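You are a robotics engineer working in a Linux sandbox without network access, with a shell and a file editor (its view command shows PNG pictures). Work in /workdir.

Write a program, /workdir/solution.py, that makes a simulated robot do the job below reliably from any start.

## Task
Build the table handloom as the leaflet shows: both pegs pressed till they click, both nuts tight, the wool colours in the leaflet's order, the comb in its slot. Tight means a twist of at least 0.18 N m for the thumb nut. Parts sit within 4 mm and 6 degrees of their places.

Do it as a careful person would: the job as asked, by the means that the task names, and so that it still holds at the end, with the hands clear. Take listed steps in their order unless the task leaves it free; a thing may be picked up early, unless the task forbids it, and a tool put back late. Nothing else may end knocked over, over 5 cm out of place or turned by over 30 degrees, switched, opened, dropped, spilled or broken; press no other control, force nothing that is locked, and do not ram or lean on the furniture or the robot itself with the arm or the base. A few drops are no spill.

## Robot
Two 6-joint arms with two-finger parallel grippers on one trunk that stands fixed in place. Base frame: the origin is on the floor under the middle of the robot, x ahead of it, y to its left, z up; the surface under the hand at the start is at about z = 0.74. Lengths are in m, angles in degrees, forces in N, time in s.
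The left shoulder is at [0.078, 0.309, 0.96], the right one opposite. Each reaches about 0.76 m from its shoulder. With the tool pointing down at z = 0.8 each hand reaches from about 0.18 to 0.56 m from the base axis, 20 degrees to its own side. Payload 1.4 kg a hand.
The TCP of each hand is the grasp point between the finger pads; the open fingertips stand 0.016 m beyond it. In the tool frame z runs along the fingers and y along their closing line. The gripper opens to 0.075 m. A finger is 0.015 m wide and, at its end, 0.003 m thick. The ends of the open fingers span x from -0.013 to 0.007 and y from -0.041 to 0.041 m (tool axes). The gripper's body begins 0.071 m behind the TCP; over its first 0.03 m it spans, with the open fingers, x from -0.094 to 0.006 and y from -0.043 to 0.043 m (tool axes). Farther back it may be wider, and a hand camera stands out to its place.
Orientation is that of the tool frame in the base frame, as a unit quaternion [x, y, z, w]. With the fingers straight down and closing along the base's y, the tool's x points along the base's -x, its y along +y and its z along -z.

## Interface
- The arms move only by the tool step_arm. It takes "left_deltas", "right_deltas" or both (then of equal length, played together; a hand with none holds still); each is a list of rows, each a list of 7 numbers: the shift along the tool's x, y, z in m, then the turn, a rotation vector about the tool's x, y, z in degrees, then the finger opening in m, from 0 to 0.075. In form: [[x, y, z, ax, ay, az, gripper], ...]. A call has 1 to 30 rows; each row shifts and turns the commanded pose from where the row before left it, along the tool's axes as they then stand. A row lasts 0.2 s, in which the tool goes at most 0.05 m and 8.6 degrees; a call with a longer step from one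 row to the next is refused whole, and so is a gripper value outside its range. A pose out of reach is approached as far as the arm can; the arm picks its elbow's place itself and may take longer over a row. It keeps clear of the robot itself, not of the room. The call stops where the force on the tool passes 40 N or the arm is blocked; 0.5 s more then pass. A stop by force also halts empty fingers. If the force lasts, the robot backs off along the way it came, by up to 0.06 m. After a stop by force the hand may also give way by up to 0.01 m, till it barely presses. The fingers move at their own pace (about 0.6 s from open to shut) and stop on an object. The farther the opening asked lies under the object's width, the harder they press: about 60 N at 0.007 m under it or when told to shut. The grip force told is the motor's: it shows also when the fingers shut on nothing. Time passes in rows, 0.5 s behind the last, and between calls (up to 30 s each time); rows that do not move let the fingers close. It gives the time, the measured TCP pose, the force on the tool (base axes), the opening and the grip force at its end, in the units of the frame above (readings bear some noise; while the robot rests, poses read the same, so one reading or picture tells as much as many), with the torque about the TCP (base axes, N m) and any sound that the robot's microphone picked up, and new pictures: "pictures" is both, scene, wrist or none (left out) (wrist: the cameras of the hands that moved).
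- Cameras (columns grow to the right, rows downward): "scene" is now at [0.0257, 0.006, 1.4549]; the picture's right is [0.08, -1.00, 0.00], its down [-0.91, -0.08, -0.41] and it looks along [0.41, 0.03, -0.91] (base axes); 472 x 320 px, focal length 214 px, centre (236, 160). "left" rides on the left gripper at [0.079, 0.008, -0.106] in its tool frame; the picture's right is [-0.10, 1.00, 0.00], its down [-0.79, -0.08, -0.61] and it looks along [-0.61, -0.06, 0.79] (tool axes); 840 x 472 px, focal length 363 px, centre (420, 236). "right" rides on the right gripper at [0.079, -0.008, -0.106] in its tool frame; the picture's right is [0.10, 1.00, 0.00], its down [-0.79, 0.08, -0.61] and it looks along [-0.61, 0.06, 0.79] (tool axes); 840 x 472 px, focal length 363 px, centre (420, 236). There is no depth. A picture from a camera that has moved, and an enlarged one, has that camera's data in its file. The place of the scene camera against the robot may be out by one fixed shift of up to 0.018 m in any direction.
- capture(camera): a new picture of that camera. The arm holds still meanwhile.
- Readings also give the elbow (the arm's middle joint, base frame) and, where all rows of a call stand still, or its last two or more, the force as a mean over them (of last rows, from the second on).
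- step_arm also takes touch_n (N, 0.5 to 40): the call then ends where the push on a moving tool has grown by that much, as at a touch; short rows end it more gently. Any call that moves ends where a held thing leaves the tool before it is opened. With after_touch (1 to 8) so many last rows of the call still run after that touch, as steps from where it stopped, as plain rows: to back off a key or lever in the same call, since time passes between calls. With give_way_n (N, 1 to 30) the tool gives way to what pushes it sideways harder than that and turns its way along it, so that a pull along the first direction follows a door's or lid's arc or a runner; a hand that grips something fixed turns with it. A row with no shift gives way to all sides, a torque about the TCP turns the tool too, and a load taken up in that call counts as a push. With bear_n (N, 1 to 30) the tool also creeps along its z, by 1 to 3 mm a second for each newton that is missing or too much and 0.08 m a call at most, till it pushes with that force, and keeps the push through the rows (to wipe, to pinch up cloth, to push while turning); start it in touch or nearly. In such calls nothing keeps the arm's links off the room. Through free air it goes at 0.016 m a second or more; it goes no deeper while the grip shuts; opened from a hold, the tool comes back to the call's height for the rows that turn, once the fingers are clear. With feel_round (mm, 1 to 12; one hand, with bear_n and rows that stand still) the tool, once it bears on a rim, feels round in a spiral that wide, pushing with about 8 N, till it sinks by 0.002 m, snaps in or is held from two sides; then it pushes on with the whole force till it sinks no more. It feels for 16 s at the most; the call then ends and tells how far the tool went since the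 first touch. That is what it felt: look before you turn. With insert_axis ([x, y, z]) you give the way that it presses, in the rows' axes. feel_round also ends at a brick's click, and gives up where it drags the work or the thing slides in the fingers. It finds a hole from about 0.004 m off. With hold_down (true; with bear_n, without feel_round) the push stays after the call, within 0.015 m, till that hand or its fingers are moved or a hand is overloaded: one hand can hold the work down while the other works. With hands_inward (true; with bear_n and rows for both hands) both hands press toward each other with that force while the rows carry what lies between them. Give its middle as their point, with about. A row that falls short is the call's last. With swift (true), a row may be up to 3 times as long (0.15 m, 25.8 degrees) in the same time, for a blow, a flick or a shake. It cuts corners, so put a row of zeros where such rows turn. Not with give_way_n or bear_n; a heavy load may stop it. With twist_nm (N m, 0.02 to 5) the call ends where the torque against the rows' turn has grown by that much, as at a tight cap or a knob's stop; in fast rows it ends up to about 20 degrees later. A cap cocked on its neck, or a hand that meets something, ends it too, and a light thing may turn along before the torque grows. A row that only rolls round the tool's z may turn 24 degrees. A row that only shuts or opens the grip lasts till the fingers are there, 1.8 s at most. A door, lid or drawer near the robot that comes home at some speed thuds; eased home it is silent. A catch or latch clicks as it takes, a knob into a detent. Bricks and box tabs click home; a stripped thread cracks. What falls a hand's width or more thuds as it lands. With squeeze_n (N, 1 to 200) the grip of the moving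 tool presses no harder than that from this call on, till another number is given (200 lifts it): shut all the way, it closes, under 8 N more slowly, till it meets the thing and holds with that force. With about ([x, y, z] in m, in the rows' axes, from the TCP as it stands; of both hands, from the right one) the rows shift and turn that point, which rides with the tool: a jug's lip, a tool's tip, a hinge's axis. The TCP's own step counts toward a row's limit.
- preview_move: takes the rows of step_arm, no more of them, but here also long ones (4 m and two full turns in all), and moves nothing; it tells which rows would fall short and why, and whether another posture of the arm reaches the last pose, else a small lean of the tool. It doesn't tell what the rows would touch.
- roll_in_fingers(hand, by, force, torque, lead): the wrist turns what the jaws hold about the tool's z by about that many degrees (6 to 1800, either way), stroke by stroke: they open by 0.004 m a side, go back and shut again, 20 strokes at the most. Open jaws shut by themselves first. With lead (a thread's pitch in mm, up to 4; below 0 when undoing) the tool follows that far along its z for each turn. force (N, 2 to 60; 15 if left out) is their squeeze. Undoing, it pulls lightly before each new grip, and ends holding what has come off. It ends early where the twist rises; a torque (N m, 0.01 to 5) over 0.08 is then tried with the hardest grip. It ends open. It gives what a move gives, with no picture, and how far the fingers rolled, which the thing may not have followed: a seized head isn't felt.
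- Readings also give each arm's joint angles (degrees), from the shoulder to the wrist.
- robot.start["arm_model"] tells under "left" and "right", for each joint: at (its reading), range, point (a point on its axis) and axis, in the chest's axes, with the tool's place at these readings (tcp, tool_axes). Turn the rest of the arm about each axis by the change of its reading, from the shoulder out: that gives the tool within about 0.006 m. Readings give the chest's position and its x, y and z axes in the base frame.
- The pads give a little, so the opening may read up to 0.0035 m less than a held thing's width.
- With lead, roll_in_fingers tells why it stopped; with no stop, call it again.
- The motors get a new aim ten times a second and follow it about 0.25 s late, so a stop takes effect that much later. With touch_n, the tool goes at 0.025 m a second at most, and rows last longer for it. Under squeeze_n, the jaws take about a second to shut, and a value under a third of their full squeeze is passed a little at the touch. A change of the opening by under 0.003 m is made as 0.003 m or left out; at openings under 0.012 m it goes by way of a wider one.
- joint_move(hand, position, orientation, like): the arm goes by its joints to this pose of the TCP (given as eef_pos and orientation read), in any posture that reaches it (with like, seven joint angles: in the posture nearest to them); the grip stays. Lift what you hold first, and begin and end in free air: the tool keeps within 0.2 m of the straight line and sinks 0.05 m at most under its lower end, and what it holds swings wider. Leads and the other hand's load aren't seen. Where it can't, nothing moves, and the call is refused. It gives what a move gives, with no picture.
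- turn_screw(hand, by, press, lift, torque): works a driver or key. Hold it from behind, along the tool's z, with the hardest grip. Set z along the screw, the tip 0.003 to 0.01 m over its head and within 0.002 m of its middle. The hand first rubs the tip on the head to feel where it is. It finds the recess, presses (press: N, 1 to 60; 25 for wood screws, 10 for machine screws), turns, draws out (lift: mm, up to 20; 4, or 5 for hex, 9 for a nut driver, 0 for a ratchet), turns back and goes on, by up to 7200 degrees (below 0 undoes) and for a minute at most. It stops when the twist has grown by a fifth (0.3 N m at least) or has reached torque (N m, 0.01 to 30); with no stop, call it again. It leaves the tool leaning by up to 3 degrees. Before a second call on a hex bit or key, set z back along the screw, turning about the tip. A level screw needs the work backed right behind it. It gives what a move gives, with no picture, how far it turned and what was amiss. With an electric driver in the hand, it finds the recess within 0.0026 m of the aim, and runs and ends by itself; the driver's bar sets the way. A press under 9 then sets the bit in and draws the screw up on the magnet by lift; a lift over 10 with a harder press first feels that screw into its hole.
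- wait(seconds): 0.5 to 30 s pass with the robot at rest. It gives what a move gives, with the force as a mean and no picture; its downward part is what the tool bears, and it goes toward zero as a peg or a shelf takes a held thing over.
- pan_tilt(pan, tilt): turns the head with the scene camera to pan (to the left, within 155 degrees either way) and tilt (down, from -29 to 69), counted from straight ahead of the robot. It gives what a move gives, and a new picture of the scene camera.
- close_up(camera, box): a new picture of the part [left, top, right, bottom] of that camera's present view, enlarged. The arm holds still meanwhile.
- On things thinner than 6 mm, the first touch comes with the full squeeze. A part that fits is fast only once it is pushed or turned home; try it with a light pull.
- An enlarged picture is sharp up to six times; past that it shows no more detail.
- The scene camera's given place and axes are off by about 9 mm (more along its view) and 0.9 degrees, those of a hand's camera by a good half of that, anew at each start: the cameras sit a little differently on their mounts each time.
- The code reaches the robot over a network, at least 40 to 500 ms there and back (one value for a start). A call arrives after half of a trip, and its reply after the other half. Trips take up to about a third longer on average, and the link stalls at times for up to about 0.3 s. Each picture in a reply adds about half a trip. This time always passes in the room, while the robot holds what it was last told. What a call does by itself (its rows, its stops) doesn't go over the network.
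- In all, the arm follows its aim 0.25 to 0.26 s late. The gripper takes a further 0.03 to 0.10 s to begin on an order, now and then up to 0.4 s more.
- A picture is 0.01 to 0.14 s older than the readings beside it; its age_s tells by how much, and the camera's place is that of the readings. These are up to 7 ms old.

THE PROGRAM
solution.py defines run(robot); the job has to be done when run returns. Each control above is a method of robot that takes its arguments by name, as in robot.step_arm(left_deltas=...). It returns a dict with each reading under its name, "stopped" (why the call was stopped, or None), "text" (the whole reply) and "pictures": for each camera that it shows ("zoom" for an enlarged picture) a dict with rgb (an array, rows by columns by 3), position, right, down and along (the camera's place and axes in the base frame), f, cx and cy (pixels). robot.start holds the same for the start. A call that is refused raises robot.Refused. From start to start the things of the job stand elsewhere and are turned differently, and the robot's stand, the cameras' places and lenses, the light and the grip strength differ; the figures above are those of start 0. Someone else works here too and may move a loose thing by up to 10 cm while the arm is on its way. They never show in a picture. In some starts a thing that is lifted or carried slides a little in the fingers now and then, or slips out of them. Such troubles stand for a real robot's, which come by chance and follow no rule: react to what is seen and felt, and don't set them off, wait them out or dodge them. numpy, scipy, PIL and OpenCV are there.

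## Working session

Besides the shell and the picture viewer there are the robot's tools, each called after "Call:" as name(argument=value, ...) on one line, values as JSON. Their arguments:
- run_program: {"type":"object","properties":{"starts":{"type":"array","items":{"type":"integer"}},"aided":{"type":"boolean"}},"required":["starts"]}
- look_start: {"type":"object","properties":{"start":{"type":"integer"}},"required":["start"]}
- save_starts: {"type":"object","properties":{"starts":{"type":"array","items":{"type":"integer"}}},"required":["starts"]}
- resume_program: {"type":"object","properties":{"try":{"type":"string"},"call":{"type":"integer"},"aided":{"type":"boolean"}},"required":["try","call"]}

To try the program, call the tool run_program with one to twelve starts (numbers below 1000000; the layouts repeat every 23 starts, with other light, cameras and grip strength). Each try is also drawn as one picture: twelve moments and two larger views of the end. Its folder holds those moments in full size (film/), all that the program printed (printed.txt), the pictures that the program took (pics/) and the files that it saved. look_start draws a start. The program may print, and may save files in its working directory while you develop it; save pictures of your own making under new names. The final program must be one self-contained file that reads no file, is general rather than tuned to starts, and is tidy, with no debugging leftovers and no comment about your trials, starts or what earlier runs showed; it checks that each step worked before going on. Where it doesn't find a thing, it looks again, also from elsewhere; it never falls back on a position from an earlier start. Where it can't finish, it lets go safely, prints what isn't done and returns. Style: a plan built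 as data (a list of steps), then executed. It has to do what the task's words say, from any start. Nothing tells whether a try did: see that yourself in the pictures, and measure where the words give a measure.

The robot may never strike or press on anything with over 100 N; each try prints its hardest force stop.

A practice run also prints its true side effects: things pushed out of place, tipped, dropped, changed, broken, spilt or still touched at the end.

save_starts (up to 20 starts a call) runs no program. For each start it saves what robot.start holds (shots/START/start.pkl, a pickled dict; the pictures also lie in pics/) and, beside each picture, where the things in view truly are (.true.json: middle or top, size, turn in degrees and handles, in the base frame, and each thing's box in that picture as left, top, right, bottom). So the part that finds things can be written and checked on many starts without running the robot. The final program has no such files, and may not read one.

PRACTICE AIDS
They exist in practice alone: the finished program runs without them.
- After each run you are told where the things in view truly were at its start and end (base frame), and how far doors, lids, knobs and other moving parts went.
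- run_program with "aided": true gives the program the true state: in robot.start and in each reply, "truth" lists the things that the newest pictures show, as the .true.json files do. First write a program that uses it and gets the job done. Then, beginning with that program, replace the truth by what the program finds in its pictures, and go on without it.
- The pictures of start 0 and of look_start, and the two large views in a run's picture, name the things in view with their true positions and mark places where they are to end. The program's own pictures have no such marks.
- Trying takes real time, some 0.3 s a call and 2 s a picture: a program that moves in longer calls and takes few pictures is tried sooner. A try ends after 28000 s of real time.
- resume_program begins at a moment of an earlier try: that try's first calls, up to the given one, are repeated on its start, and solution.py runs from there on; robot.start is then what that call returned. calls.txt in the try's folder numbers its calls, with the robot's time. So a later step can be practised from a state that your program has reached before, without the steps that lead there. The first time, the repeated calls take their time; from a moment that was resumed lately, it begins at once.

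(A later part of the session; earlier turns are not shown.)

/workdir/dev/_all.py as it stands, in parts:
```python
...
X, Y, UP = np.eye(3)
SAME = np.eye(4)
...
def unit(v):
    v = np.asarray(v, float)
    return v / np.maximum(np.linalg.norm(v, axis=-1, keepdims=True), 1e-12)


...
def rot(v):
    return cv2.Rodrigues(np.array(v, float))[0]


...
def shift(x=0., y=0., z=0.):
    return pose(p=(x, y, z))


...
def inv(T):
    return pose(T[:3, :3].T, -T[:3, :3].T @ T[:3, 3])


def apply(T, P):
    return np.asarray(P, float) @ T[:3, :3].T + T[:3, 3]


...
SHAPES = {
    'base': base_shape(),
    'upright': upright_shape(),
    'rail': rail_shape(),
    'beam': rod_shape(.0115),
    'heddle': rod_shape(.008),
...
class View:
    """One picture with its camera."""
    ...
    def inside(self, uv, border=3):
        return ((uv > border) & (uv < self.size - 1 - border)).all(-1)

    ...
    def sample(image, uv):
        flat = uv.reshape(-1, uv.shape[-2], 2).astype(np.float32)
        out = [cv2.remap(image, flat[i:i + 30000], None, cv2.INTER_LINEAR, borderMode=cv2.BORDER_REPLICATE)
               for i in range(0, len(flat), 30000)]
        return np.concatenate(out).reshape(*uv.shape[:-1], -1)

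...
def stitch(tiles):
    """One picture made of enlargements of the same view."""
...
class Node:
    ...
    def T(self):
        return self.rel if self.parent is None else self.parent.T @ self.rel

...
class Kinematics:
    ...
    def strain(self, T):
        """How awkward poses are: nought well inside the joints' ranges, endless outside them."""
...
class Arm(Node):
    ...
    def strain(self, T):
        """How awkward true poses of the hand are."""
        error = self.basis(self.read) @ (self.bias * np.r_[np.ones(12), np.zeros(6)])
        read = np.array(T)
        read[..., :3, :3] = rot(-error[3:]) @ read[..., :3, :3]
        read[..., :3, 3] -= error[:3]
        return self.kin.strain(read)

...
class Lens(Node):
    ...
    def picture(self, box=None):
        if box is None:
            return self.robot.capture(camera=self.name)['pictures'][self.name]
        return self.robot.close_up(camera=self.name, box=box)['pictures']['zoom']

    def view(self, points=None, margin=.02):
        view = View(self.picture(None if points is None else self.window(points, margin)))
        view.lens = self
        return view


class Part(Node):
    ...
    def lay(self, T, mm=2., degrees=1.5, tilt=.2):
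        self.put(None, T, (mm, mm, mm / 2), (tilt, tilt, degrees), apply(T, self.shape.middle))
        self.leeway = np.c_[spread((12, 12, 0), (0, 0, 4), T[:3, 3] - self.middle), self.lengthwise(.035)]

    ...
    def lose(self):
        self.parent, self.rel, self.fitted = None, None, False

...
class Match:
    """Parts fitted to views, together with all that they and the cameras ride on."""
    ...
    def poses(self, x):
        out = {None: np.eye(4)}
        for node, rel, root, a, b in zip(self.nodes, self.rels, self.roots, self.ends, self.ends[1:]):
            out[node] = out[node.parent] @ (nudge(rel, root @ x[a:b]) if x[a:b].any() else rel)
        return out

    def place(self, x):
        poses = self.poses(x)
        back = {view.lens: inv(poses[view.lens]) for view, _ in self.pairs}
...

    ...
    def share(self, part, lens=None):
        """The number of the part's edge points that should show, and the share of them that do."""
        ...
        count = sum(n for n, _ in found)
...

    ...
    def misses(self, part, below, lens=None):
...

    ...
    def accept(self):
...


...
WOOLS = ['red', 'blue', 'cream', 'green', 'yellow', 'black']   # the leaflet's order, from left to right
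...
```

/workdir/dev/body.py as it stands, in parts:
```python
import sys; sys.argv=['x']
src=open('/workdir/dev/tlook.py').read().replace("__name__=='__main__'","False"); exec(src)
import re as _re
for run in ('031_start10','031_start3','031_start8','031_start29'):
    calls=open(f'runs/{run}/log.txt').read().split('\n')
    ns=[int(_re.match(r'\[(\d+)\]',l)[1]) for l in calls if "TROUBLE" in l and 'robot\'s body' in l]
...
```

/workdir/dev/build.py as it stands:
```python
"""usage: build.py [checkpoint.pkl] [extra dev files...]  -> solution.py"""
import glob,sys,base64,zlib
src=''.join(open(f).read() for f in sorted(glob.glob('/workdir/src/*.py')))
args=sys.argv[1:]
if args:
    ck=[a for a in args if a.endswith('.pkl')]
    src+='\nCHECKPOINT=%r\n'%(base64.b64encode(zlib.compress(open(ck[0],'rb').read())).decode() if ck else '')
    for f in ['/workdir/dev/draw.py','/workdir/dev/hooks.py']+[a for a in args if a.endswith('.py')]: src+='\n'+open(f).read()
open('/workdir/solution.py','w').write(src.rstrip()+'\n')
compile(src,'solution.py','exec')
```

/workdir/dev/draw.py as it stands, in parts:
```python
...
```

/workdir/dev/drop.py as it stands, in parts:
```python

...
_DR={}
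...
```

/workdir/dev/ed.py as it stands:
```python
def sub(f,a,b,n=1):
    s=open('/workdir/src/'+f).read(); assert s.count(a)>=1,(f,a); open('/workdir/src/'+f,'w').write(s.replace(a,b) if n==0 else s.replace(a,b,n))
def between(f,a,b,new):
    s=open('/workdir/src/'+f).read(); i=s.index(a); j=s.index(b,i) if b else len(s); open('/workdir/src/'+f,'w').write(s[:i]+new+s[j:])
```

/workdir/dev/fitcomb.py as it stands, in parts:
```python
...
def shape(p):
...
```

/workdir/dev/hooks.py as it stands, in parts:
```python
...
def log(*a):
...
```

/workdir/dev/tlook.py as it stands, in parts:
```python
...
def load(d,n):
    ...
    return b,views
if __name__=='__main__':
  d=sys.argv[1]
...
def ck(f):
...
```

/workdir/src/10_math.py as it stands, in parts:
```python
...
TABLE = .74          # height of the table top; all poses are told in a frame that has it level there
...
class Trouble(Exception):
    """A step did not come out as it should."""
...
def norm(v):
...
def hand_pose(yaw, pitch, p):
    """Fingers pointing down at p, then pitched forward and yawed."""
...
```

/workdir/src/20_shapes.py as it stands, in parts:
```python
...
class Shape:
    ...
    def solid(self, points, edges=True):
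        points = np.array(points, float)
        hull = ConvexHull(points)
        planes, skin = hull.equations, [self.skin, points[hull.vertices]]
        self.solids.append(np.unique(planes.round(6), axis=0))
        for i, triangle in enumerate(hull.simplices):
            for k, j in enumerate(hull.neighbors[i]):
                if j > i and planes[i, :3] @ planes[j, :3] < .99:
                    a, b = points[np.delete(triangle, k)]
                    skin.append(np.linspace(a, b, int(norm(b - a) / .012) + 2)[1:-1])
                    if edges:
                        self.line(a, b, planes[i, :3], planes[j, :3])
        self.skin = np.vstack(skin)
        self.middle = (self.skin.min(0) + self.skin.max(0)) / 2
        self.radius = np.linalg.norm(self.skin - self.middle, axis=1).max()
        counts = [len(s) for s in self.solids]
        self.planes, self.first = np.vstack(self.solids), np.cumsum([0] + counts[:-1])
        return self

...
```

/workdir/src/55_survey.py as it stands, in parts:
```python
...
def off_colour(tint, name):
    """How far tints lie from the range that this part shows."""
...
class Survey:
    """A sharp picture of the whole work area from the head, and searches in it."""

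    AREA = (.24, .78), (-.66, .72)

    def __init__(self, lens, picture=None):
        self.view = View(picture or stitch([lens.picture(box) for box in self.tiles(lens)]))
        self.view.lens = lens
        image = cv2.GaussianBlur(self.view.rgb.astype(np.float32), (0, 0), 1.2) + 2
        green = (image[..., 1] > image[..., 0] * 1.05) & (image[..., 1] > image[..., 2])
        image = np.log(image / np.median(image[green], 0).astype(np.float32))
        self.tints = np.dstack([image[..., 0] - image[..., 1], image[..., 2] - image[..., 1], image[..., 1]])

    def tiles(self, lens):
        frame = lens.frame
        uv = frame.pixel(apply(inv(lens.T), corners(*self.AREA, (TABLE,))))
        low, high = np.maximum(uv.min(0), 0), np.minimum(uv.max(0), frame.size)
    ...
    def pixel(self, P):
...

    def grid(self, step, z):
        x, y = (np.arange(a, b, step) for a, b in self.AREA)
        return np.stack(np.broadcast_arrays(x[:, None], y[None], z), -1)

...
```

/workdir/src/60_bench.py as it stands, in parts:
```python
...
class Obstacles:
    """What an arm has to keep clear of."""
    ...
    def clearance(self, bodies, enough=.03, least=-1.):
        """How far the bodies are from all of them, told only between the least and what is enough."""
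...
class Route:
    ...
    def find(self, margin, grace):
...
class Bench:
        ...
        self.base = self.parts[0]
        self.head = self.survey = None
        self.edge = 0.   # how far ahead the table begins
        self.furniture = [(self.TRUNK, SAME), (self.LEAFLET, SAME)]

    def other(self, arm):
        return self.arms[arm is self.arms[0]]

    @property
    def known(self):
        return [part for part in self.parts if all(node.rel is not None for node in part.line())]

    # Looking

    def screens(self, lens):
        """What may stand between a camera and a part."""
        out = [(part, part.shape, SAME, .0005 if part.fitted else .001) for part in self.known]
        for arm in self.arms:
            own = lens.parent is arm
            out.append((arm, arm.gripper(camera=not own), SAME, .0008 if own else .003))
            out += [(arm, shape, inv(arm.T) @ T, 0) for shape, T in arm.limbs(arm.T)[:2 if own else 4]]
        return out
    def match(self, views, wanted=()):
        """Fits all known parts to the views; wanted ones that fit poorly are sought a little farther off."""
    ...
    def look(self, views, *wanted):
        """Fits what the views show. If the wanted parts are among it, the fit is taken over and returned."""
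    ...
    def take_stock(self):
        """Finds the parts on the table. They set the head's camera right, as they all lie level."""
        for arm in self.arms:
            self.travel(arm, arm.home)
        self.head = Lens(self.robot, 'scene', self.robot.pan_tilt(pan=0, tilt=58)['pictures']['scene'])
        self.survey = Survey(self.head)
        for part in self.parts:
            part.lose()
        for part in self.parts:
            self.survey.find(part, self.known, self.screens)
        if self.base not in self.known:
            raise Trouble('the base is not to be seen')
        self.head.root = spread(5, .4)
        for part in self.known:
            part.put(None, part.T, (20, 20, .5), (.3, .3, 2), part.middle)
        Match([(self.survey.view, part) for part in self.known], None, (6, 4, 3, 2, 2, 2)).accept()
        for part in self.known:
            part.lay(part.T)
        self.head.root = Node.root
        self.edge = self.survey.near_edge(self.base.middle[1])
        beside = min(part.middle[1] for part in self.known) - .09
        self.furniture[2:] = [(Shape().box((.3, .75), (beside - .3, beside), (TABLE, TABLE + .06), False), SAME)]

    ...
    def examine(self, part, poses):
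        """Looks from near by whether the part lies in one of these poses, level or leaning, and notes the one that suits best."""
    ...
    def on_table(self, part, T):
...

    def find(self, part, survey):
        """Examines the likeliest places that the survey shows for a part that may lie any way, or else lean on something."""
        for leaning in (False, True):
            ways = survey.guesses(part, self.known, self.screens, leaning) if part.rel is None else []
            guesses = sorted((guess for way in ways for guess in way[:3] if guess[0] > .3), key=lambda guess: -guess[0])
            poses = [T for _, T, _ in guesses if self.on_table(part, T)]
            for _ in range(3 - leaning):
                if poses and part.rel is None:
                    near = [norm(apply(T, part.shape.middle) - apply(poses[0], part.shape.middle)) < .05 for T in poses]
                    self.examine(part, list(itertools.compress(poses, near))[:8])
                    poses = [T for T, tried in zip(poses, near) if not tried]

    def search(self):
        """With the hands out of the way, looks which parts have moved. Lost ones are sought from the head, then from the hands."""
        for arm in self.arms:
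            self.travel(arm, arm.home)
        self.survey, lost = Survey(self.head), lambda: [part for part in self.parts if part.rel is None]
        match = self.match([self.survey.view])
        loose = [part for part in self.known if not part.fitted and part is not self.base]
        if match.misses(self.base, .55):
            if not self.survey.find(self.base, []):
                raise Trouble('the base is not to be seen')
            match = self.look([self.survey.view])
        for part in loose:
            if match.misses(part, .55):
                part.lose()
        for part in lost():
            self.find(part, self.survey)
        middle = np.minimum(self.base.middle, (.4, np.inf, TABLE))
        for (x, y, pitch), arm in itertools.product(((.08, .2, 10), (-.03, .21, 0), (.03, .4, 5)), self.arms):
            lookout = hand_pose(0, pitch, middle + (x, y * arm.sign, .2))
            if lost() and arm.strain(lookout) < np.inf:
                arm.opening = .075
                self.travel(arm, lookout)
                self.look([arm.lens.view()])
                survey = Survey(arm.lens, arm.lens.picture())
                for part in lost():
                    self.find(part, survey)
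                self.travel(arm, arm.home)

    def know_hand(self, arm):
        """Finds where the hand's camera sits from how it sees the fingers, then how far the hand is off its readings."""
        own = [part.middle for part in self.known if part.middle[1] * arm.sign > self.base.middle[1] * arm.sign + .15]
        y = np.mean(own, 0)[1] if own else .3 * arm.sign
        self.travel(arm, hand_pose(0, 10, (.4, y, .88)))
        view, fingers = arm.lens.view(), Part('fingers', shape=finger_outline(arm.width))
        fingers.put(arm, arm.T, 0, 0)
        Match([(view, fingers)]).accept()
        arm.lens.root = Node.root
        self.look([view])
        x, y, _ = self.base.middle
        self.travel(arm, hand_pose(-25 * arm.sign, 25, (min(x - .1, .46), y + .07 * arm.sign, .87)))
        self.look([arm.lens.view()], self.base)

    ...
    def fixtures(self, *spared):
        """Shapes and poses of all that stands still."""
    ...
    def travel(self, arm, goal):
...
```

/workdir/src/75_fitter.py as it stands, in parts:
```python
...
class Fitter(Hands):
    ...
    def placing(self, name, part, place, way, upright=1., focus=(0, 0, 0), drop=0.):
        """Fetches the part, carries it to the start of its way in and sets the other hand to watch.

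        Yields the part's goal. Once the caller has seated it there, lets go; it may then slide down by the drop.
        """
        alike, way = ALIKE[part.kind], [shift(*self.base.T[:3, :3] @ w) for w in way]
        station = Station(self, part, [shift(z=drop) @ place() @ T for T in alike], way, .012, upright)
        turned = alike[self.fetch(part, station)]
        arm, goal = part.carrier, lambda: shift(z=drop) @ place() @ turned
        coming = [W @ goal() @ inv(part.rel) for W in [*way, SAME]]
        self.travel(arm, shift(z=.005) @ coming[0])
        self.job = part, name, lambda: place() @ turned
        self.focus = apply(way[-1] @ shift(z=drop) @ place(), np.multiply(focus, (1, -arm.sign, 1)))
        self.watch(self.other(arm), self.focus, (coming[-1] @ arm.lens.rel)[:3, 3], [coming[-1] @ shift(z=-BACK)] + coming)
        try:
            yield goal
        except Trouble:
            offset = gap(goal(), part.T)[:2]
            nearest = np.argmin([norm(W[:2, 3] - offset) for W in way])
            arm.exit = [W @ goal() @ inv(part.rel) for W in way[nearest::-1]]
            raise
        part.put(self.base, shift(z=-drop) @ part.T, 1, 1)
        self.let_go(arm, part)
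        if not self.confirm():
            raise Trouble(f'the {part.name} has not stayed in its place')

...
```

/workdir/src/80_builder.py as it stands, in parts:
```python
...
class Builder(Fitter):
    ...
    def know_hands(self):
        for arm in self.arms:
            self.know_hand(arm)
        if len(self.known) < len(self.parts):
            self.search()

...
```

```bash
cd /workdir && grep -n "Survey(" src/*.py dev/*.py | cut -c1-160; cat src/10_math.py | head -40; ls runs/039_start26 | tr '\n' ' ' | cut -c1-1500; cat dev/hooks.py | head -80
```

```text
src/60_bench.py:158:        self.survey = Survey(self.head)
src/60_bench.py:246:        self.survey, lost = Survey(self.head), lambda: [part for part in self.parts if part.rel is None]
src/60_bench.py:265:                survey = Survey(arm.lens, arm.lens.picture())
dev/_all.py:1300:        self.survey = Survey(self.head)
dev/_all.py:1388:        self.survey, lost = Survey(self.head), lambda: [part for part in self.parts if part.rel is None]
dev/_all.py:1407:                survey = Survey(arm.lens, arm.lens.picture())
dev/full.py:68:        b.survey=Survey(b.head)
dev/top.py:6:    lens=Lens(None,'scene',d['full']); S=Survey(lens,stitch(d['tiles']))
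dev/tsurvey.py:5:    S=Survey(lens,stitch(d['tiles']))
"""Builds the table handloom.

The arms read their own pose only roughly, so every part is found, measured in the fingers and
steered home by fitting its edges to pictures. The work is a list of steps (PLAN) that run() carries out.
"""
import contextlib
import itertools
import re

import cv2
import numpy as np
from scipy.spatial import ConvexHull
from scipy.spatial.transform import Rotation

TABLE = .74          # height of the table top; all poses are told in a frame that has it level there
TRAY = .006          # height of a tray's floor over the table
X, Y, UP = np.eye(3)
SAME = np.eye(4)


class Trouble(Exception):
    """A step did not come out as it should."""


class Missing(Trouble):
    """A part is not where it was believed to be."""

    def __init__(self, part):
        super().__init__(f'the {part.name} is not where it was')
        self.part = part


# ---------------------------------------------------------------- poses

def unit(v):
    v = np.asarray(v, float)
    return v / np.maximum(np.linalg.norm(v, axis=-1, keepdims=True), 1e-12)


def skew(v):
calls.txt ck_011_s01.pkl ck_014_look.pkl ck_017_look.pkl ck_020_look.pkl ck_026_look.pkl ck_026_s02.pkl ck_035_look.pkl ck_037_look.pkl ck_047_look.pkl ck_049_look.pkl ck_063_look.pkl ck_063_s03.pkl ck_069_look.pkl ck_071_look.pkl ck_077_look.pkl ck_085_look.pkl ck_089_look.pkl ck_098_look.pkl ck_1005_look.pkl ck_1013_look.pkl ck_1018_look.pkl ck_1021_look.pkl ck_1025_look.pkl ck_1029_look.pkl ck_1034_look.pkl ck_1040_look.pkl ck_1040_s17.pkl ck_1046_look.pkl ck_1049_look.pkl ck_1057_look.pkl ck_1083_look.pkl ck_1088_look.pkl ck_108_look.pkl ck_1093_look.pkl ck_1095_look.pkl ck_1101_look.pkl ck_1110_look.pkl ck_1114_look.pkl ck_1117_look.pkl ck_1121_look.pkl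 ck_1125_look.pkl ck_1130_look.pkl ck_1136_look.pkl ck_1136_s18.pkl ck_113_look.pkl ck_1141_look.pkl ck_1159_look.pkl ck_1167_look.pkl ck_116_look.pkl ck_1175_look.pkl ck_1183_look.pkl ck_1190_look.pkl ck_1196_look.pkl ck_1202_look.pkl ck_1208_look.pkl ck_1217_look.pkl ck_1219_look.pkl ck_1225_look.pkl ck_1233_look.pkl ck_1237_look.pkl ck_1240_look.pkl ck_1244_look.pkl ck_1248_look.pkl ck_124_look.pkl ck_1253_look.pkl ck_1259_look.pkl ck_1259_s19.pkl ck_1265_look.pkl ck_1267_look.pkl ck_1273_look.pkl ck_1297_look.pkl ck_129_look.pkl ck_1301_look.pkl ck_1308_look.pkl ck_1316_look.pkl ck_1324_look.pkl ck_1330_look.pkl ck_1336_look.pkl ck_133_look.pkl ck_1342_look.pkl ck_1351_look.pkl ck_1353_look.pkl ck_1360_look.pkl ck_1369_look.pkl ck_1374_look.pkl ck_1377_look.pkl ck_137_look.pkl ck_1383_look.pkl ck_1387_look.pkl ck_1391_

# ================================================================ development hooks
import pickle, base64, zlib, time, os, sys, traceback
np.set_printoptions(precision=1,suppress=True,linewidth=200)
MM=np.array([1e3,1e3,1e3,57.3,57.3,57.3])
class Counter:
    def __init__(s,robot,n=0): s.r,s.n,s.start,s.Refused=robot,n,robot.start,robot.Refused; s.truth={}
    def __getattr__(s,k):
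        if k.startswith('__'): raise AttributeError(k)
        f=getattr(s.r,k)
        def call(*a,**kw):
            s.n+=1
            try: r=f(*a,**kw)
            except s.Refused as e:
                log('REFUSED',k,str(e)[:300]); raise
            opts={a:b for a,b in kw.items() if 'deltas' not in a and a!='box'}
            if k in('step_arm','roll_in_fingers') and (opts or r['stopped']) or 'out of reach' in r['text'] and k=='step_arm' or 'sound' in r['text'] or 'heard' in r['text']:
                log('  call',s.n,k,opts,'|',' / '.join(l for l in r['text'].split('\n') if not l.startswith(('left_','right_','left joints','right joints','chest','head pan','pictures','clock')))[:400])
            s.last=r
            return r
        return call
ROBOT=None; LOG=None; T00=time.time()
def log(*a):
    global LOG
    if LOG is None: LOG=open('log.txt','w')
    print('[%d]'%(ROBOT.n if ROBOT else 0),*a,file=LOG,flush=True)
class Pk(pickle.Pickler):
    def persistent_id(s,o):
        if isinstance(o,Counter): return 'robot'
        if isinstance(o,Shape):
            for k,v in SHAPES.items():
                if v is o: return 'shape:'+k
        if isinstance(o,type) and globals().get(o.__name__) is o: return 'class:'+o.__name__
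class Unpk(pickle.Unpickler):
    def persistent_load(s,i): return ROBOT if i=='robot' else SHAPES[i[6:]] if i.startswith('shape:') else globals()[i[6:]]
def checkpoint(bench,tag,say=1):
    for a in bench.arms: a.shapes={}
    for l in [a.lens for a in bench.arms]+[bench.head]:
        if l: l.frame.rgb=None; l.frame.cache={}
    sv,gr,job=bench.survey,bench.grips,bench.job; bench.survey=bench.grips=bench.job=None
    with open('ck_%03d_%s.pkl'%(ROBOT.n,tag),'wb') as f: Pk(f).dump((ROBOT.n,bench))
    bench.survey,bench.grips,bench.job=sv,gr,job
    if say: log('=== checkpoint',tag,'real %.0fs cpu %.0fs'%(time.time()-T00,time.process_time()))
def restore(robot):
    global ROBOT
    ROBOT=Counter(robot)
    if not CHECKPOINT: return None
    import io
    ROBOT.n,bench=Unpk(io.BytesIO(zlib.decompress(base64.b64decode(CHECKPOINT)))).load()
    bench.grips={kind: Grips.at(p) for kind,p in PINCHES.items()}
    return bench
_look=Bench.look
def look(self,views,*wanted):
    before={n:n.rel for n in self.arms+self.known}
    name='%03d'%ROBOT.n
    if SAVE_VIEWS:
        pickle.dump([dict(png=cv2.imencode('.png',v.rgb)[1],f=v.f,c=v.c,lens=v.lens.name) for v in views],open('v%s.pkl'%name,'wb')); checkpoint(self,'look',0)
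    m=self.match(views,wanted); ok=all(m.sees(p) for p in wanted)
    if m.pairs: overlay(m,'o%s.jpg'%name)
    if ok: m.accept()
    log('look',name,[v.lens.name for v in views],'OK' if ok else 'FAILED','|',' '.join('%s:%s=%d/%.2f'%(v.lens.name[0],p.name.split()[0],*q) for (v,p),q in zip(m.pairs,m.quality) if q[0]>=15 and (p in wanted or p.carrier or p is self.base or q[1]<.7)))
    if ok: log('     ',' '.join('%s%s'%(getattr(n,'side',None) or n.name.split()[0],gap(T,n.rel)*MM) for n,T in before.items() if n in m.nodes and (n in wanted or n in self.arms or n.carrier or n is self.base)))
    return m if ok else None
Bench.look=look
SAVE_VIEWS=True

def lg(arm,tag=''):
    log('   ',tag,arm.side,'read-aim',gap(arm.aim,arm.read)*MM,'F',arm.force,'w %.1f'%(arm.width*1e3))
```

```bash
cd /workdir && python - <<'EOF'
exec(open('/workdir/dev/ed.py').read())
sub('55_survey.py','''    """A sharp picture of the whole work area from the head, and searches in it."""

    AREA = (.24, .78), (-.66, .72)

    def __init__(self, lens, picture=None):
        self.view = View(picture or stitch([lens.picture(box) for box in self.tiles(lens)]))
        self.view.lens = lens
''','''    """Searches by colour and shape in a view: the given one, or else a sharp one of the whole work area."""

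    AREA = (.24, .78), (-.66, .72)

    def __init__(self, lens, view=None):
        self.view = view or View(stitch([lens.picture(box) for box in self.tiles(lens)]))
        self.view.lens = lens
''')
sub('55_survey.py','''    def grid(self, step, z):''','''    def wool(self, T):
        """The colour of the wool on a bobbin at T."""
        facing = .011 * unit(apply(inv(T), self.view.lens.T[:3, 3]) * (1, 1, 0))
        points = [rot(UP * a) @ facing + UP * z for a in (-.6, -.2, .2, .6) for z in (.01, .015, .021, .026)]
        tints = View.sample(self.tints, self.pixel(apply(T, points)))
        return min(WOOLS, key=lambda name: np.median(off_colour(tints, name)))

    def grid(self, step, z):''')
sub('60_bench.py','''                self.look([arm.lens.view()])
                survey = Survey(arm.lens, arm.lens.picture())
''','''                view = arm.lens.view()
                self.look([view])
                survey = Survey(arm.lens, view)
''')
EOF
cat dev/lib.py; cat > /tmp/t3.py <<'EOF'
import sys; dirs=sys.argv[1:]; sys.argv=['x']
exec(open('/workdir/dev/tlook.py').read().replace("__name__=='__main__'","False"))
from collections import Counter as C
tally=C()
for d in dirs:
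  L=open(d+'/log.txt').read()
  for m in re.finditer(r'\[(\d+)\] look (\d+) (\[.*?\]) OK.*\n.*\n(?:.*\n)*?',L): pass
  pins=[(int(a),c) for a,c in re.findall(r'\[(\d+)\]    pinch \w+ (\w+) bobbin',L)]
  nums=sorted(int(re.findall(r'v(\d+).pkl',f)[0]) for f in glob.glob(d+'/v*.pkl'))
  for n,c in pins:
    for k in [x for x in nums if x<n][-2:]:
      b,views=load(d,k); m=b.match(views); m.accept()
      v=views[0]; S=Survey(v.lens,v)
      for p in b.known:
        if p.kind=='bobbin' and m.share(p,v.lens)[0]>40 and m.share(p,v.lens)[1]>.6:
          w=S.wool(p.T); tally[p.colour==c,w==p.colour]+=1
          if w!=p.colour: print(d,k,'target' if p.colour==c else 'other',p.colour,'->',w)
print(tally)
EOF
python /tmp/t3.py runs/036_start25 runs/036_start28 runs/036_start30 runs/036_start31 runs/034_start* runs/039_start34 runs/039_start46 2>&1 | tail -40
```

```text
import glob, pickle, sys, time, os
_src=''.join(open(f).read() for f in sorted(glob.glob('/workdir/src/*.py')))
exec(compile(_src,'/workdir/dev/_all.py','exec')); open('/workdir/dev/_all.py','w').write(_src)
np.set_printoptions(precision=2,suppress=True,linewidth=170)
class Fake:
    def __init__(s,n): s.start=pickle.load(open(f'/workdir/shots/{n}/start.pkl','rb'))
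runs/036_start25 1110 other black -> cream
runs/036_start28 1142 other black -> cream
runs/036_start28 1145 other black -> cream
runs/036_start30 1145 other black -> cream
runs/036_start30 1147 other black -> cream
runs/036_start31 1144 other black -> cream
runs/034_start29 1037 target red -> cream
runs/034_start29 1039 target red -> cream
runs/034_start29 1223 other black -> cream
runs/034_start29 1225 other black -> cream
runs/034_start3 1211 other black -> cream
runs/034_start3 1214 other black -> cream
runs/039_start34 1221 other green -> cream
runs/039_start34 1223 other green -> cream
runs/039_start34 1382 other black -> cream
runs/039_start46 1259 other black -> cream
runs/039_start46 1262 other black -> cream
Counter({(False, True): 271, (True, True): 154, (False, False): 15, (True, False): 2})
```

```bash
cd /workdir && cat > /tmp/t4.py <<'EOF'
import sys; sys.argv=['x']
exec(open('/workdir/dev/tlook.py').read().replace("__name__=='__main__'","False"))
out=[]
for d,k,c in [('runs/036_start28',1142,'black'),('runs/034_start29',1037,'red'),('runs/039_start34',1221,'green'),('runs/039_start26',1088,'black')]:
    b,views=load(d,k); b.match(views).accept(); v=views[0]; S=Survey(v.lens,v)
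    p=[p for p in b.parts if p.colour==c][0]; T=p.T
    facing = .011 * unit(apply(inv(T), v.lens.T[:3, 3]) * (1, 1, 0))
    points = [rot(UP * a) @ facing + UP * z for a in (-.6, -.2, .2, .6) for z in (.01, .015, .021, .026)]
    im=np.ascontiguousarray(v.rgb.copy())
    for u in S.pixel(apply(T,points)): cv2.circle(im,tuple(int(a) for a in u),1,(255,0,255),-1)
    print(S.wool(T),np.median(View.sample(S.tints,S.pixel(apply(T,points))),0))
    out.append(cv2.resize(im,(840,472)))
cv2.imwrite('v/a.png',np.vstack([np.hstack(out[:2]),np.hstack(out[2:])])[...,::-1])
EOF
python /tmp/t4.py
```

```text
cream [ 0.3 -0.1 -0. ]
cream [ 0.3 -0.1 -0.4]
cream [ 0.2 -0.2 -0.6]
black [ 0.   0.  -1.5]
```

View /workdir/v/a.png

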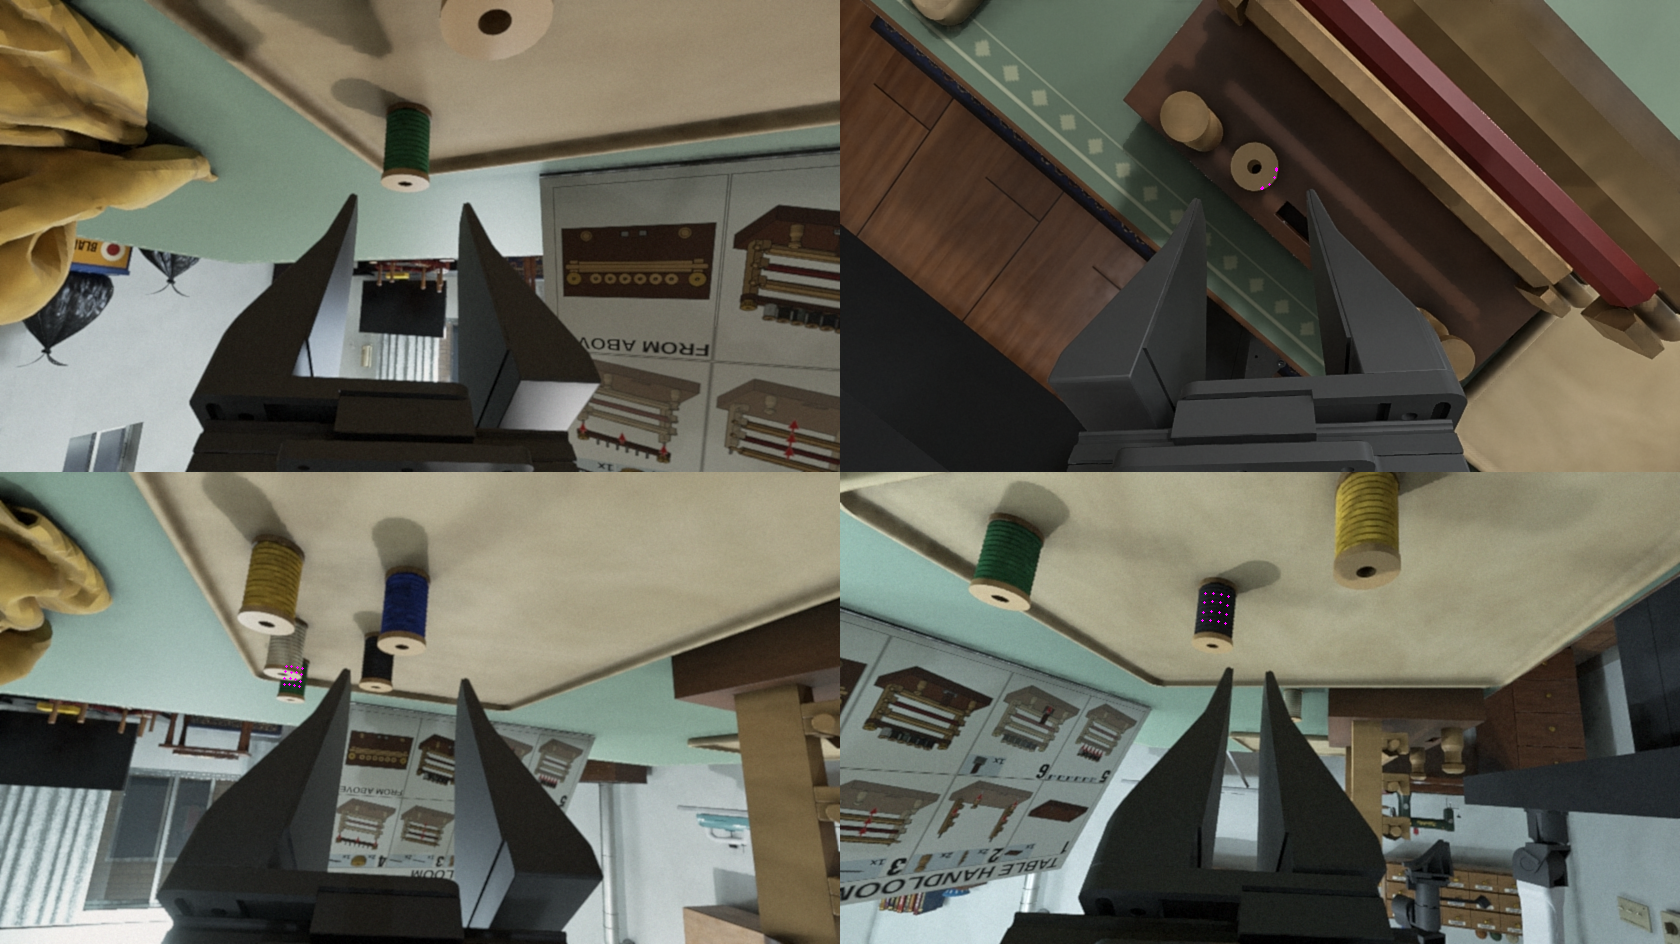

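```bash
cd /workdir && python - <<'EOF'
exec(open('/workdir/dev/ed.py').read())
between('55_survey.py','    def wool(self, T):','    def grid(self, step, z):','''    def belies(self, part, T):
        """Whether a bobbin at T plainly shows other wool than this one has."""
        sight = unit(apply(inv(T), self.view.lens.T[:3, 3]) - part.shape.middle)
        points = [rot(UP * a) @ unit(sight * (1, 1, 0)) * .011 + UP * z for a in (-.6, 0, .6) for z in (.01, .018, .026)]
        uv = self.pixel(apply(T, points))
        wool = min(WOOLS, key=lambda name: np.median(off_colour(View.sample(self.tints, uv), name)))
        return part.kind == 'bobbin' and abs(sight[2]) < .9 and self.view.inside(uv).all() and wool != part.colour

''')
sub('60_bench.py','''        part.lose()
        self.look([arm.lens.view(), views[1]])
        best = .66, None
        for T, tilt in itertools.product(poses, (.4, 6)):
            part.lay(T, 4 + tilt, 6, tilt)
            match = Match([(view, part) for view in views], self.screens)
            shares = [share for count, share in match.quality if count >= 20]
            best = max(best, (sum(shares) / max(len(shares), 1) - .01 * tilt, match.poses(match.x)[part]), key=lambda b: b[0])
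        part.lose()
        if best[1] is not None and self.on_table(part, best[1]):
            part.lay(best[1], 3, 3, 1.5)
''','''        part.lose()
        whole = Survey(arm.lens, arm.lens.view())
        self.look([whole.view, views[1]])
        others, best = Obstacles(self.fixtures()), (.66, None)
        for T, tilt in itertools.product(poses, (.4, 6)):
            part.lay(T, 4 + tilt, 6, tilt)
            match = Match([(view, part) for view in views], self.screens)
            T, shares = match.poses(match.x)[part], [share for count, share in match.quality if count >= 20]
            if shares and self.on_table(part, T) and others.clearance([(part.shape, T)]) > -.005 and not whole.belies(part, T):
                best = max(best, (np.mean(shares) - .01 * tilt, T), key=lambda b: b[0])
        part.lose()
        if best[1] is not None:
            part.lay(best[1], 3, 3, 1.5)
''')
sub('75_fitter.py','''        self.travel(arm, shift(z=.005) @ coming[0])
        self.job = part, name, lambda: place() @ turned
        self.focus = apply(way[-1] @ shift(z=drop) @ place(), np.multiply(focus, (1, -arm.sign, 1)))
''','''        self.job = part, name, lambda: place() @ turned
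        self.focus = apply(way[-1] @ shift(z=drop) @ place(), np.multiply(focus, (1, -arm.sign, 1)))
        self.travel(arm, shift(z=.005) @ coming[0])
''')
EOF
cat dev/ed.py; cat > /tmp/t5.py <<'EOF'
import sys; sys.argv=['x']
exec(open('/workdir/dev/tlook.py').read().replace("__name__=='__main__'","False"))
b=ck('runs/039_start26/ck_1088_look.pkl')
bl=[p for p in b.parts if p.colour=='black'][0]
for d in (0,.002,.004,.008,.012,.02):
    print(d, clearance(bl.shape,shift(d,0,.001)@bl.T,bl.shape,bl.T), clearance(SHAPES['peg'],shift(d,0,.001)@bl.T,bl.shape,bl.T),clearance(SHAPES['beam'],shift(d,0,.001),SHAPES['heddle'],SAME),clearance(SHAPES['upright'],shift(d,0,.001),SHAPES['upright'],SAME),clearance(SHAPES['nut'],shift(d,0,.001),SHAPES['nut'],SAME))
EOF
python /tmp/t5.py
```

```text
def sub(f,a,b,n=1):
    s=open('/workdir/src/'+f).read(); assert s.count(a)>=1,(f,a); open('/workdir/src/'+f,'w').write(s.replace(a,b) if n==0 else s.replace(a,b,n))
def between(f,a,b,new):
    s=open('/workdir/src/'+f).read(); i=s.index(a); j=s.index(b,i) if b else len(s); open('/workdir/src/'+f,'w').write(s[:i]+new+s[j:])
0 -0.00047822266374631696 -0.0030466032835294674 -0.004207104524408383 -0.0010000000000000009 -0.001
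0.002 -0.0019008546117966953 -0.004944237011796692 -0.0055 -0.0020000000000000018 -0.001901681799999999
0.004 -0.0038026124196597075 -0.005798161292070003 -0.007035532524408383 -0.004 -0.003803795799999999
0.008 -0.00760612803538575 -0.00770112803538575 -0.009186291501015239 -0.008 -0.0051
0.012 -0.009318204405644825 -0.009413310105644824 -0.007035532524408383 -0.008 -0.0051
0.02 -0.001708327772982278 -0.0021907874502111913 0.0005000000000000004 -0.008 -0.0051
```

```bash
cd /workdir && python - <<'EOF'
exec(open('/workdir/dev/ed.py').read())
sub('20_shapes.py','''        planes, skin = hull.equations, [self.skin, points[hull.vertices]]''','''        planes, skin = hull.equations, [self.skin, points[hull.vertices], points.mean(0)]''')
EOF
python /tmp/t5.py; grep -n "skin" src/*.py | cut -c1-170; grep -E 'STEP|confirm|!!!|examine|DROPPED|BARRED|recovered|pinch|set_down' runs/039_start27/log.txt | awk -F'[][]' '$2>330 && $2<700' | cut -c1-220;  grep -E 'STEP|confirm|!!!|examine|DROPPED|BARRED|recovered|pinch|set_down' runs/039_start34/log.txt | awk -F'[][]' '$2>640 && $2<1000' | cut -c1-220
```

```text
0 -0.01036395188059634 -0.008800004752534715 -0.010499999999999999 -0.008 -0.0051
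0.002 -0.00846402889647313 -0.00846402889647313 -0.009378679 -0.008 -0.0051
0.004 -0.006561559738307463 -0.006561559738307463 -0.007499999999999999 -0.008 -0.0051
0.008 -0.00760612803538575 -0.00770112803538575 -0.009186291501015239 -0.008 -0.0051
0.012 -0.009318204405644825 -0.009413310105644824 -0.007035532524408383 -0.008 -0.0051
0.02 -0.001708327772982278 -0.0021907874502111913 0.0005000000000000004 -0.008 -0.0051
src/20_shapes.py:12:        self.edges, self.skin = np.zeros((0, 12)), np.zeros((0, 3))
src/20_shapes.py:27:        planes, skin = hull.equations, [self.skin, points[hull.vertices], points.mean(0)]
src/20_shapes.py:33:                    skin.append(np.linspace(a, b, int(norm(b - a) / .012) + 2)[1:-1])
src/20_shapes.py:36:        self.skin = np.vstack(skin)
src/20_shapes.py:37:        self.middle = (self.skin.min(0) + self.skin.max(0)) / 2
src/20_shapes.py:38:        self.radius = np.linalg.norm(self.skin - self.middle, axis=1).max()
src/20_shapes.py:124:        P = apply(U, one.skin)
src/50_world.py:72:        return apply(self.T, self.shape.skin)
src/55_survey.py:103:        flesh = np.random.default_rng(0).uniform(shape.skin.min(0), shape.skin.max(0), (600, 3))
src/55_survey.py:135:            floor, found = apply(R, part.shape.skin)[:, 2].min(), []
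src/60_bench.py:230:        return self.edge < apply(T, part.shape.middle)[0] < self.LEAFLET.skin[:, 0].min()
src/60_bench.py:305:        height = min(apply(U, shape.skin)[:, 2].min() for shape, U in bodies) - TABLE - .02
src/65_grips.py:85:        good, skin = np.isfinite(cost), arm.gripper(.075).skin
src/65_grips.py:86:        skin = skin[skin[:, 2] < -.05]
src/65_grips.py:87:        skin = np.c_[skin, np.ones(len(skin))][ConvexHull(skin).vertices]
src/65_grips.py:88:        cost[good] += np.where((T[good][:, 2] @ skin.T).min(1) < TABLE + .022, np.inf, 0)
src/70_hands.py:110:                low = min(apply(T, shape.skin)[:, 2].min() for shape, T in one + two)
src/70_hands.py:139:        grips, best = (grips or self.grips[part.kind]).off_floor(T, apply(T, part.shape.skin)[:, 2].min()), (np.inf, None, None)
src/70_hands.py:170:            rest = shift(-x, -y, -apply(R, part.shape.skin)[:, 2].min()) @ R
src/80_builder.py:34:            skin = arm.gripper(.03).skin
src/80_builder.py:35:            pin = pin[np.flatnonzero((arm.sign * (pin.G[:, 1] @ np.c_[skin, np.ones(len(skin))].T)).min(1) > .015)]
[344]    confirm ('peg', -1) True [-0.2 -0.   0.3  0.  -0.1  0. ]
[344] ##### STEP 7 ('hang_rod', 'beam', 0)
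[357]    pinch right beam tilt 9 width 22.3 of 23.0
[360]    BARRED right 49 right hand would fall short: row 25 (row 25: the arm would meet the other arm; short by 0.003 m and 0.0 degrees; no clear posture reaches the last pose from here; it does
[364] DROPPED beam at (loom frame) [  82.7 -196.3  172.4] width 0.0
[364] !!! TROUBLE Missing('the beam is not where it was') check:1479 <- travel:2512 <- placing:1968 <- __enter__:141 <- hang_rod:2112
[382]    examine beam [((462, -179, 757), (0, 0, 1)), ((446, -183, 757), (0, 0, 1)), ((429, -186, 757), (0, 0, 1))]
[387]    examined beam (array([ 461.8, -179.3,  758.5]), array([ 0.,  0., 10.]))
[387] recovered; unknown: []
[398]    pinch right beam tilt 9 width 22.3 of 23.0
[447]    confirm ('rod', 0) True [-0.1 -0.1  0.3 -0.1 10.8 -0.1]
[447] ##### STEP 8 ('hang_rod', 'heddle', 1)
[460]    pinch right heddle tilt 0 width 14.9 of 16.0
[505]    confirm ('rod', 1) True [ 0.3 -1.   0.4 -0.1  2.3  0.2]
[505] ##### STEP 9 ('hang_rod', 'beam', 2)
[517]    pinch right beam tilt 9 width 22.3 of 23.0
[523] DROPPED beam at (loom frame) [   8.6 -128.2  234.2] width 0.0
[523] !!! TROUBLE Missing('the beam is not where it was') check:1479 <- travel:2512 <- placing:1968 <- __enter__:141 <- hang_rod:2112
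[569]    examine beam [((372, 77, 823), (0, 1, 1))]
[575]    examined beam None
[591] recovered; unknown: ['beam']
[591] !!! TROUBLE Missing('the beam is not where it was') loose:1954 <- hang_rod:2110 <- carry_out:2280
[614]    examine beam [((555, -398, 757), (0, 0, 1))]
[619]    examined beam None
[626]    examine beam [((645, -349, 757), (0, 0, 1))]
[632]    examined beam None
[654] recovered; unknown: ['beam']
[654] !!! TROUBLE Missing('the beam is not where it was') loose:1954 <- hang_rod:2110 <- carry_out:2280
[664]    examine red bobbin [((624, -242, 745), (0, 0, 1)), ((615, -239, 756), (0, 1, 0)), ((614, -254, 756), (0, 1, 0)), ((615, -240, 756), (0, 1, 0))]
[670]    examined red bobbin (array([ 623.3, -242.6,  764.1]), array([-0.,  0., 10.]))
[675]    examine beam [((616, -217, 798), (0, 0, 1)), ((604, -209, 794), (0, 0, 1))]
[680]    examined beam None
[687]    examine beam [((556, -397, 757), (0, 0, 1))]
[692]    examined beam None
[692] !!! in recovery ValueError('cannot reshape array of size 0 into shape (0,2)') sample:389 <- edge_scores:396 <- candidates:1101 <- guesses:1118 <- <genexpr>:1376
[692] !!! TROUBLE Missing('the beam is not where it was') loose:1954 <- hang_rod:2110 <- carry_out:2280
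[676]    confirm ('rail', 0) True [ 0.   0.4 -0.4  0.  -0.9  0.2]
[676] ##### STEP 11 ('set_nut', -1)
[682] !!! TROUBLE Missing('the comb is not where it was') reach:1651 <- take:1671 <- pick:1682 <- fetch:1852 <- placing:1965
[695]    examine comb [((440, 356, 754), (-1, 0, 0)), ((445, 356, 754), (-1, 0, 0)), ((459, 241, 754), (-1, 0, 0))]
[700]    examined comb (array([439.2, 314. , 757. ]), array([-10.,   0.,  -0.]))
[700] recovered; unknown: []
[712]    pinch left nut tilt 30 width 27.7 of 29.2
[760]    confirm ('nut', -1) True [ 0.  -0.   0.1 -0.  -0.1 -0. ]
[760] ##### STEP 12 ('tighten_nut', -1)
[883] ##### STEP 13 ('set_nut', 1)
[894]    pinch left nut tilt 10 width 27.9 of 29.2
[900] DROPPED nut at (loom frame) [ 43.3 146.1 227.3] width 0.0
[900] !!! TROUBLE Missing('the nut is not where it was') check:1479 <- travel:2512 <- placing:1968 <- __enter__:141 <- set_nut:2130
[916]    examine nut [((481, 239, 753), (0, 1, 0)), ((487, 227, 739), (0, 0, 1))]
[921]    examined nut (array([483.3, 230.3, 756.2]), array([ 0., 10., -0.]))
[921] recovered; unknown: []
[922]    BARRED left 1 left hand would fall short: row 1 (row 1: joint 4 at its end (1 is at the shoulder); short by 0.004 m and 3.0 degrees; no clear posture reaches the last pose from here; i
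[923]    BARRED left 1 left hand would fall short: row 1 (row 1: joint 4 at its end (1 is at the shoulder); short by 0.004 m and 3.0 degrees; no clear posture reaches the last pose from here; i
[924]    BARRED left 1 left hand would fall short: row 1 (row 1: joint 4 at its end (1 is at the shoulder); short by 0.004 m and 3.0 degrees; no clear posture reaches the last pose from here; i
[925]    BARRED left 1 left hand would fall short: row 1 (row 1: joint 4 at its end (1 is at the shoulder); short by 0.004 m and 3.0 degrees; no clear posture reaches the last pose from here; i
[925] !!! TROUBLE Trouble('the left hand has no free way') travel:1472 <- travel:2513 <- reach:1638 <- take:1671 <- pick:1682
[935] recovered; unknown: []
[949]    pinch left nut tilt 14 width 27.2 of 29.2
[951]    set_down nut False [483. 232. 796.]
[960]    set_down nut True [399.8 220.3 753.9]
[972]    pinch left nut tilt 20 width 27.2 of 29.2
```

```bash
cd /workdir && python - <<'EOF'
exec(open('/workdir/dev/ed.py').read())
between('60_bench.py','    def find(self, part, survey):','    def know_hand(self, arm):','''    def find(self, survey):
        """Examines the likeliest places that the survey shows for the lost parts, which may lie any way or lean on something."""
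        leads = [(part, 3 - leaning, sum((way[:3] for way in survey.guesses(part, self.known, self.screens, leaning)), []))
                 for leaning in (False, True) for part in self.lost]
        for part, tries, guesses in leads:
            poses = [T for merit, T, _ in sorted(guesses, key=lambda guess: -guess[0]) if merit > .3 and self.on_table(part, T)]
            for _ in range(tries):
                if poses and part in self.lost:
                    near = [norm(apply(T, part.shape.middle) - apply(poses[0], part.shape.middle)) < .05 for T in poses]
                    self.examine(part, list(itertools.compress(poses, near))[:8])
                    poses = [T for T, tried in zip(poses, near) if not tried]

    def search(self):
        """With the hands out of the way, looks which parts have moved. Lost ones are sought from the head, then from the hands."""
        for arm in self.arms:
            self.travel(arm, arm.home)
        self.survey = Survey(self.head)
        match = self.match([self.survey.view])
        loose = [part for part in self.known if not part.fitted and part is not self.base]
        if match.misses(self.base, .55):
            if not self.survey.find(self.base, []):
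                raise Trouble('the base is not to be seen')
            match = self.look([self.survey.view])
        for part in loose:
            if match.misses(part, .55):
                part.lose()
        self.find(self.survey)
        middle = np.minimum(self.base.middle, (.4, np.inf, TABLE))
        for (x, y, pitch), arm in itertools.product(((.08, .2, 10), (-.03, .21, 0), (.03, .4, 5)), self.arms):
            lookout = hand_pose(0, pitch, middle + (x, y * arm.sign, .2))
            if self.lost and arm.strain(lookout) < np.inf:
                arm.opening = .075
                self.travel(arm, lookout)
                view = arm.lens.view()
                self.look([view])
                self.find(Survey(arm.lens, view))
                self.travel(arm, arm.home)

''')
sub('60_bench.py','''    # Looking
''','''    @property
    def lost(self):
        return [part for part in self.parts if part.rel is None]

    # Looking
''')
sub('80_builder.py','''        if len(self.known) < len(self.parts):''','''        if self.lost:''')
EOF
grep -n "def between" -A12 src/10_math.py; sed -n 40,104p src/10_math.py
```

```text
93:def between(A, B, step, degrees):
94-    """Poses on the straight way from A (left out) to B."""
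95-    e = gap(A, B)
96-    n = int(max(1, np.ceil(norm(e[:3]) / step), np.ceil(np.degrees(norm(e[3:])) / degrees)))
97-    return [nudge(A, e * (i + 1) / n) for i in range(n)]
98-
99-
100-def hand_pose(yaw, pitch, p):
101-    """Fingers pointing down at p, then pitched forward and yawed."""
102-    return shift(*p) @ turn('z', yaw) @ turn('y', 180 - pitch)
103-
104-
def skew(v):
    return np.array([[0, -v[2], v[1]], [v[2], 0, -v[0]], [-v[1], v[0], 0]])


def rot(v):
    return cv2.Rodrigues(np.array(v, float))[0]


def rotvec(R):
    return Rotation.from_matrix(R).as_rotvec()


def pose(R=np.eye(3), p=(0, 0, 0)):
    T = np.eye(4)
    T[:3, :3], T[:3, 3] = R, p
    return T


def shift(x=0., y=0., z=0.):
    return pose(p=(x, y, z))


def turn(axis, degrees):
    return pose(rot(np.eye(3)['xyz'.index(axis)] * np.radians(degrees)))


def inv(T):
    return pose(T[:3, :3].T, -T[:3, :3].T @ T[:3, 3])


def apply(T, P):
    return np.asarray(P, float) @ T[:3, :3].T + T[:3, 3]


def nudge(T, e, pivot=None):
    """T shifted by e[:3] and turned by e[3:] about the pivot (its own origin if none), in the outer axes."""
    R, pivot = rot(e[3:]), T[:3, 3] if pivot is None else pivot
    return pose(R @ T[:3, :3], pivot + R @ (T[:3, 3] - pivot) + e[:3])


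def gap(A, B):
    """The nudge that takes pose A to pose B."""
    return np.r_[B[:3, 3] - A[:3, 3], rotvec(B[:3, :3] @ A[:3, :3].T)]


def norm(v):
    return float(np.linalg.norm(v))


def angle(a, b):
    return float(np.degrees(np.arccos(np.clip(unit(a) @ unit(b), -1, 1))))


def between(A, B, step, degrees):
    """Poses on the straight way from A (left out) to B."""
    e = gap(A, B)
    n = int(max(1, np.ceil(norm(e[:3]) / step), np.ceil(np.degrees(norm(e[3:])) / degrees)))
    return [nudge(A, e * (i + 1) / n) for i in range(n)]


def hand_pose(yaw, pitch, p):
    """Fingers pointing down at p, then pitched forward and yawed."""
    return shift(*p) @ turn('z', yaw) @ turn('y', 180 - pitch)
```

```bash
cd /workdir && df -h /workdir | tail -1; du -sh runs; python dev/build.py dev/full.py dev/drop.py
```

```text
/dev/vda        252G   20G   62G  25% /
19G	runs
```

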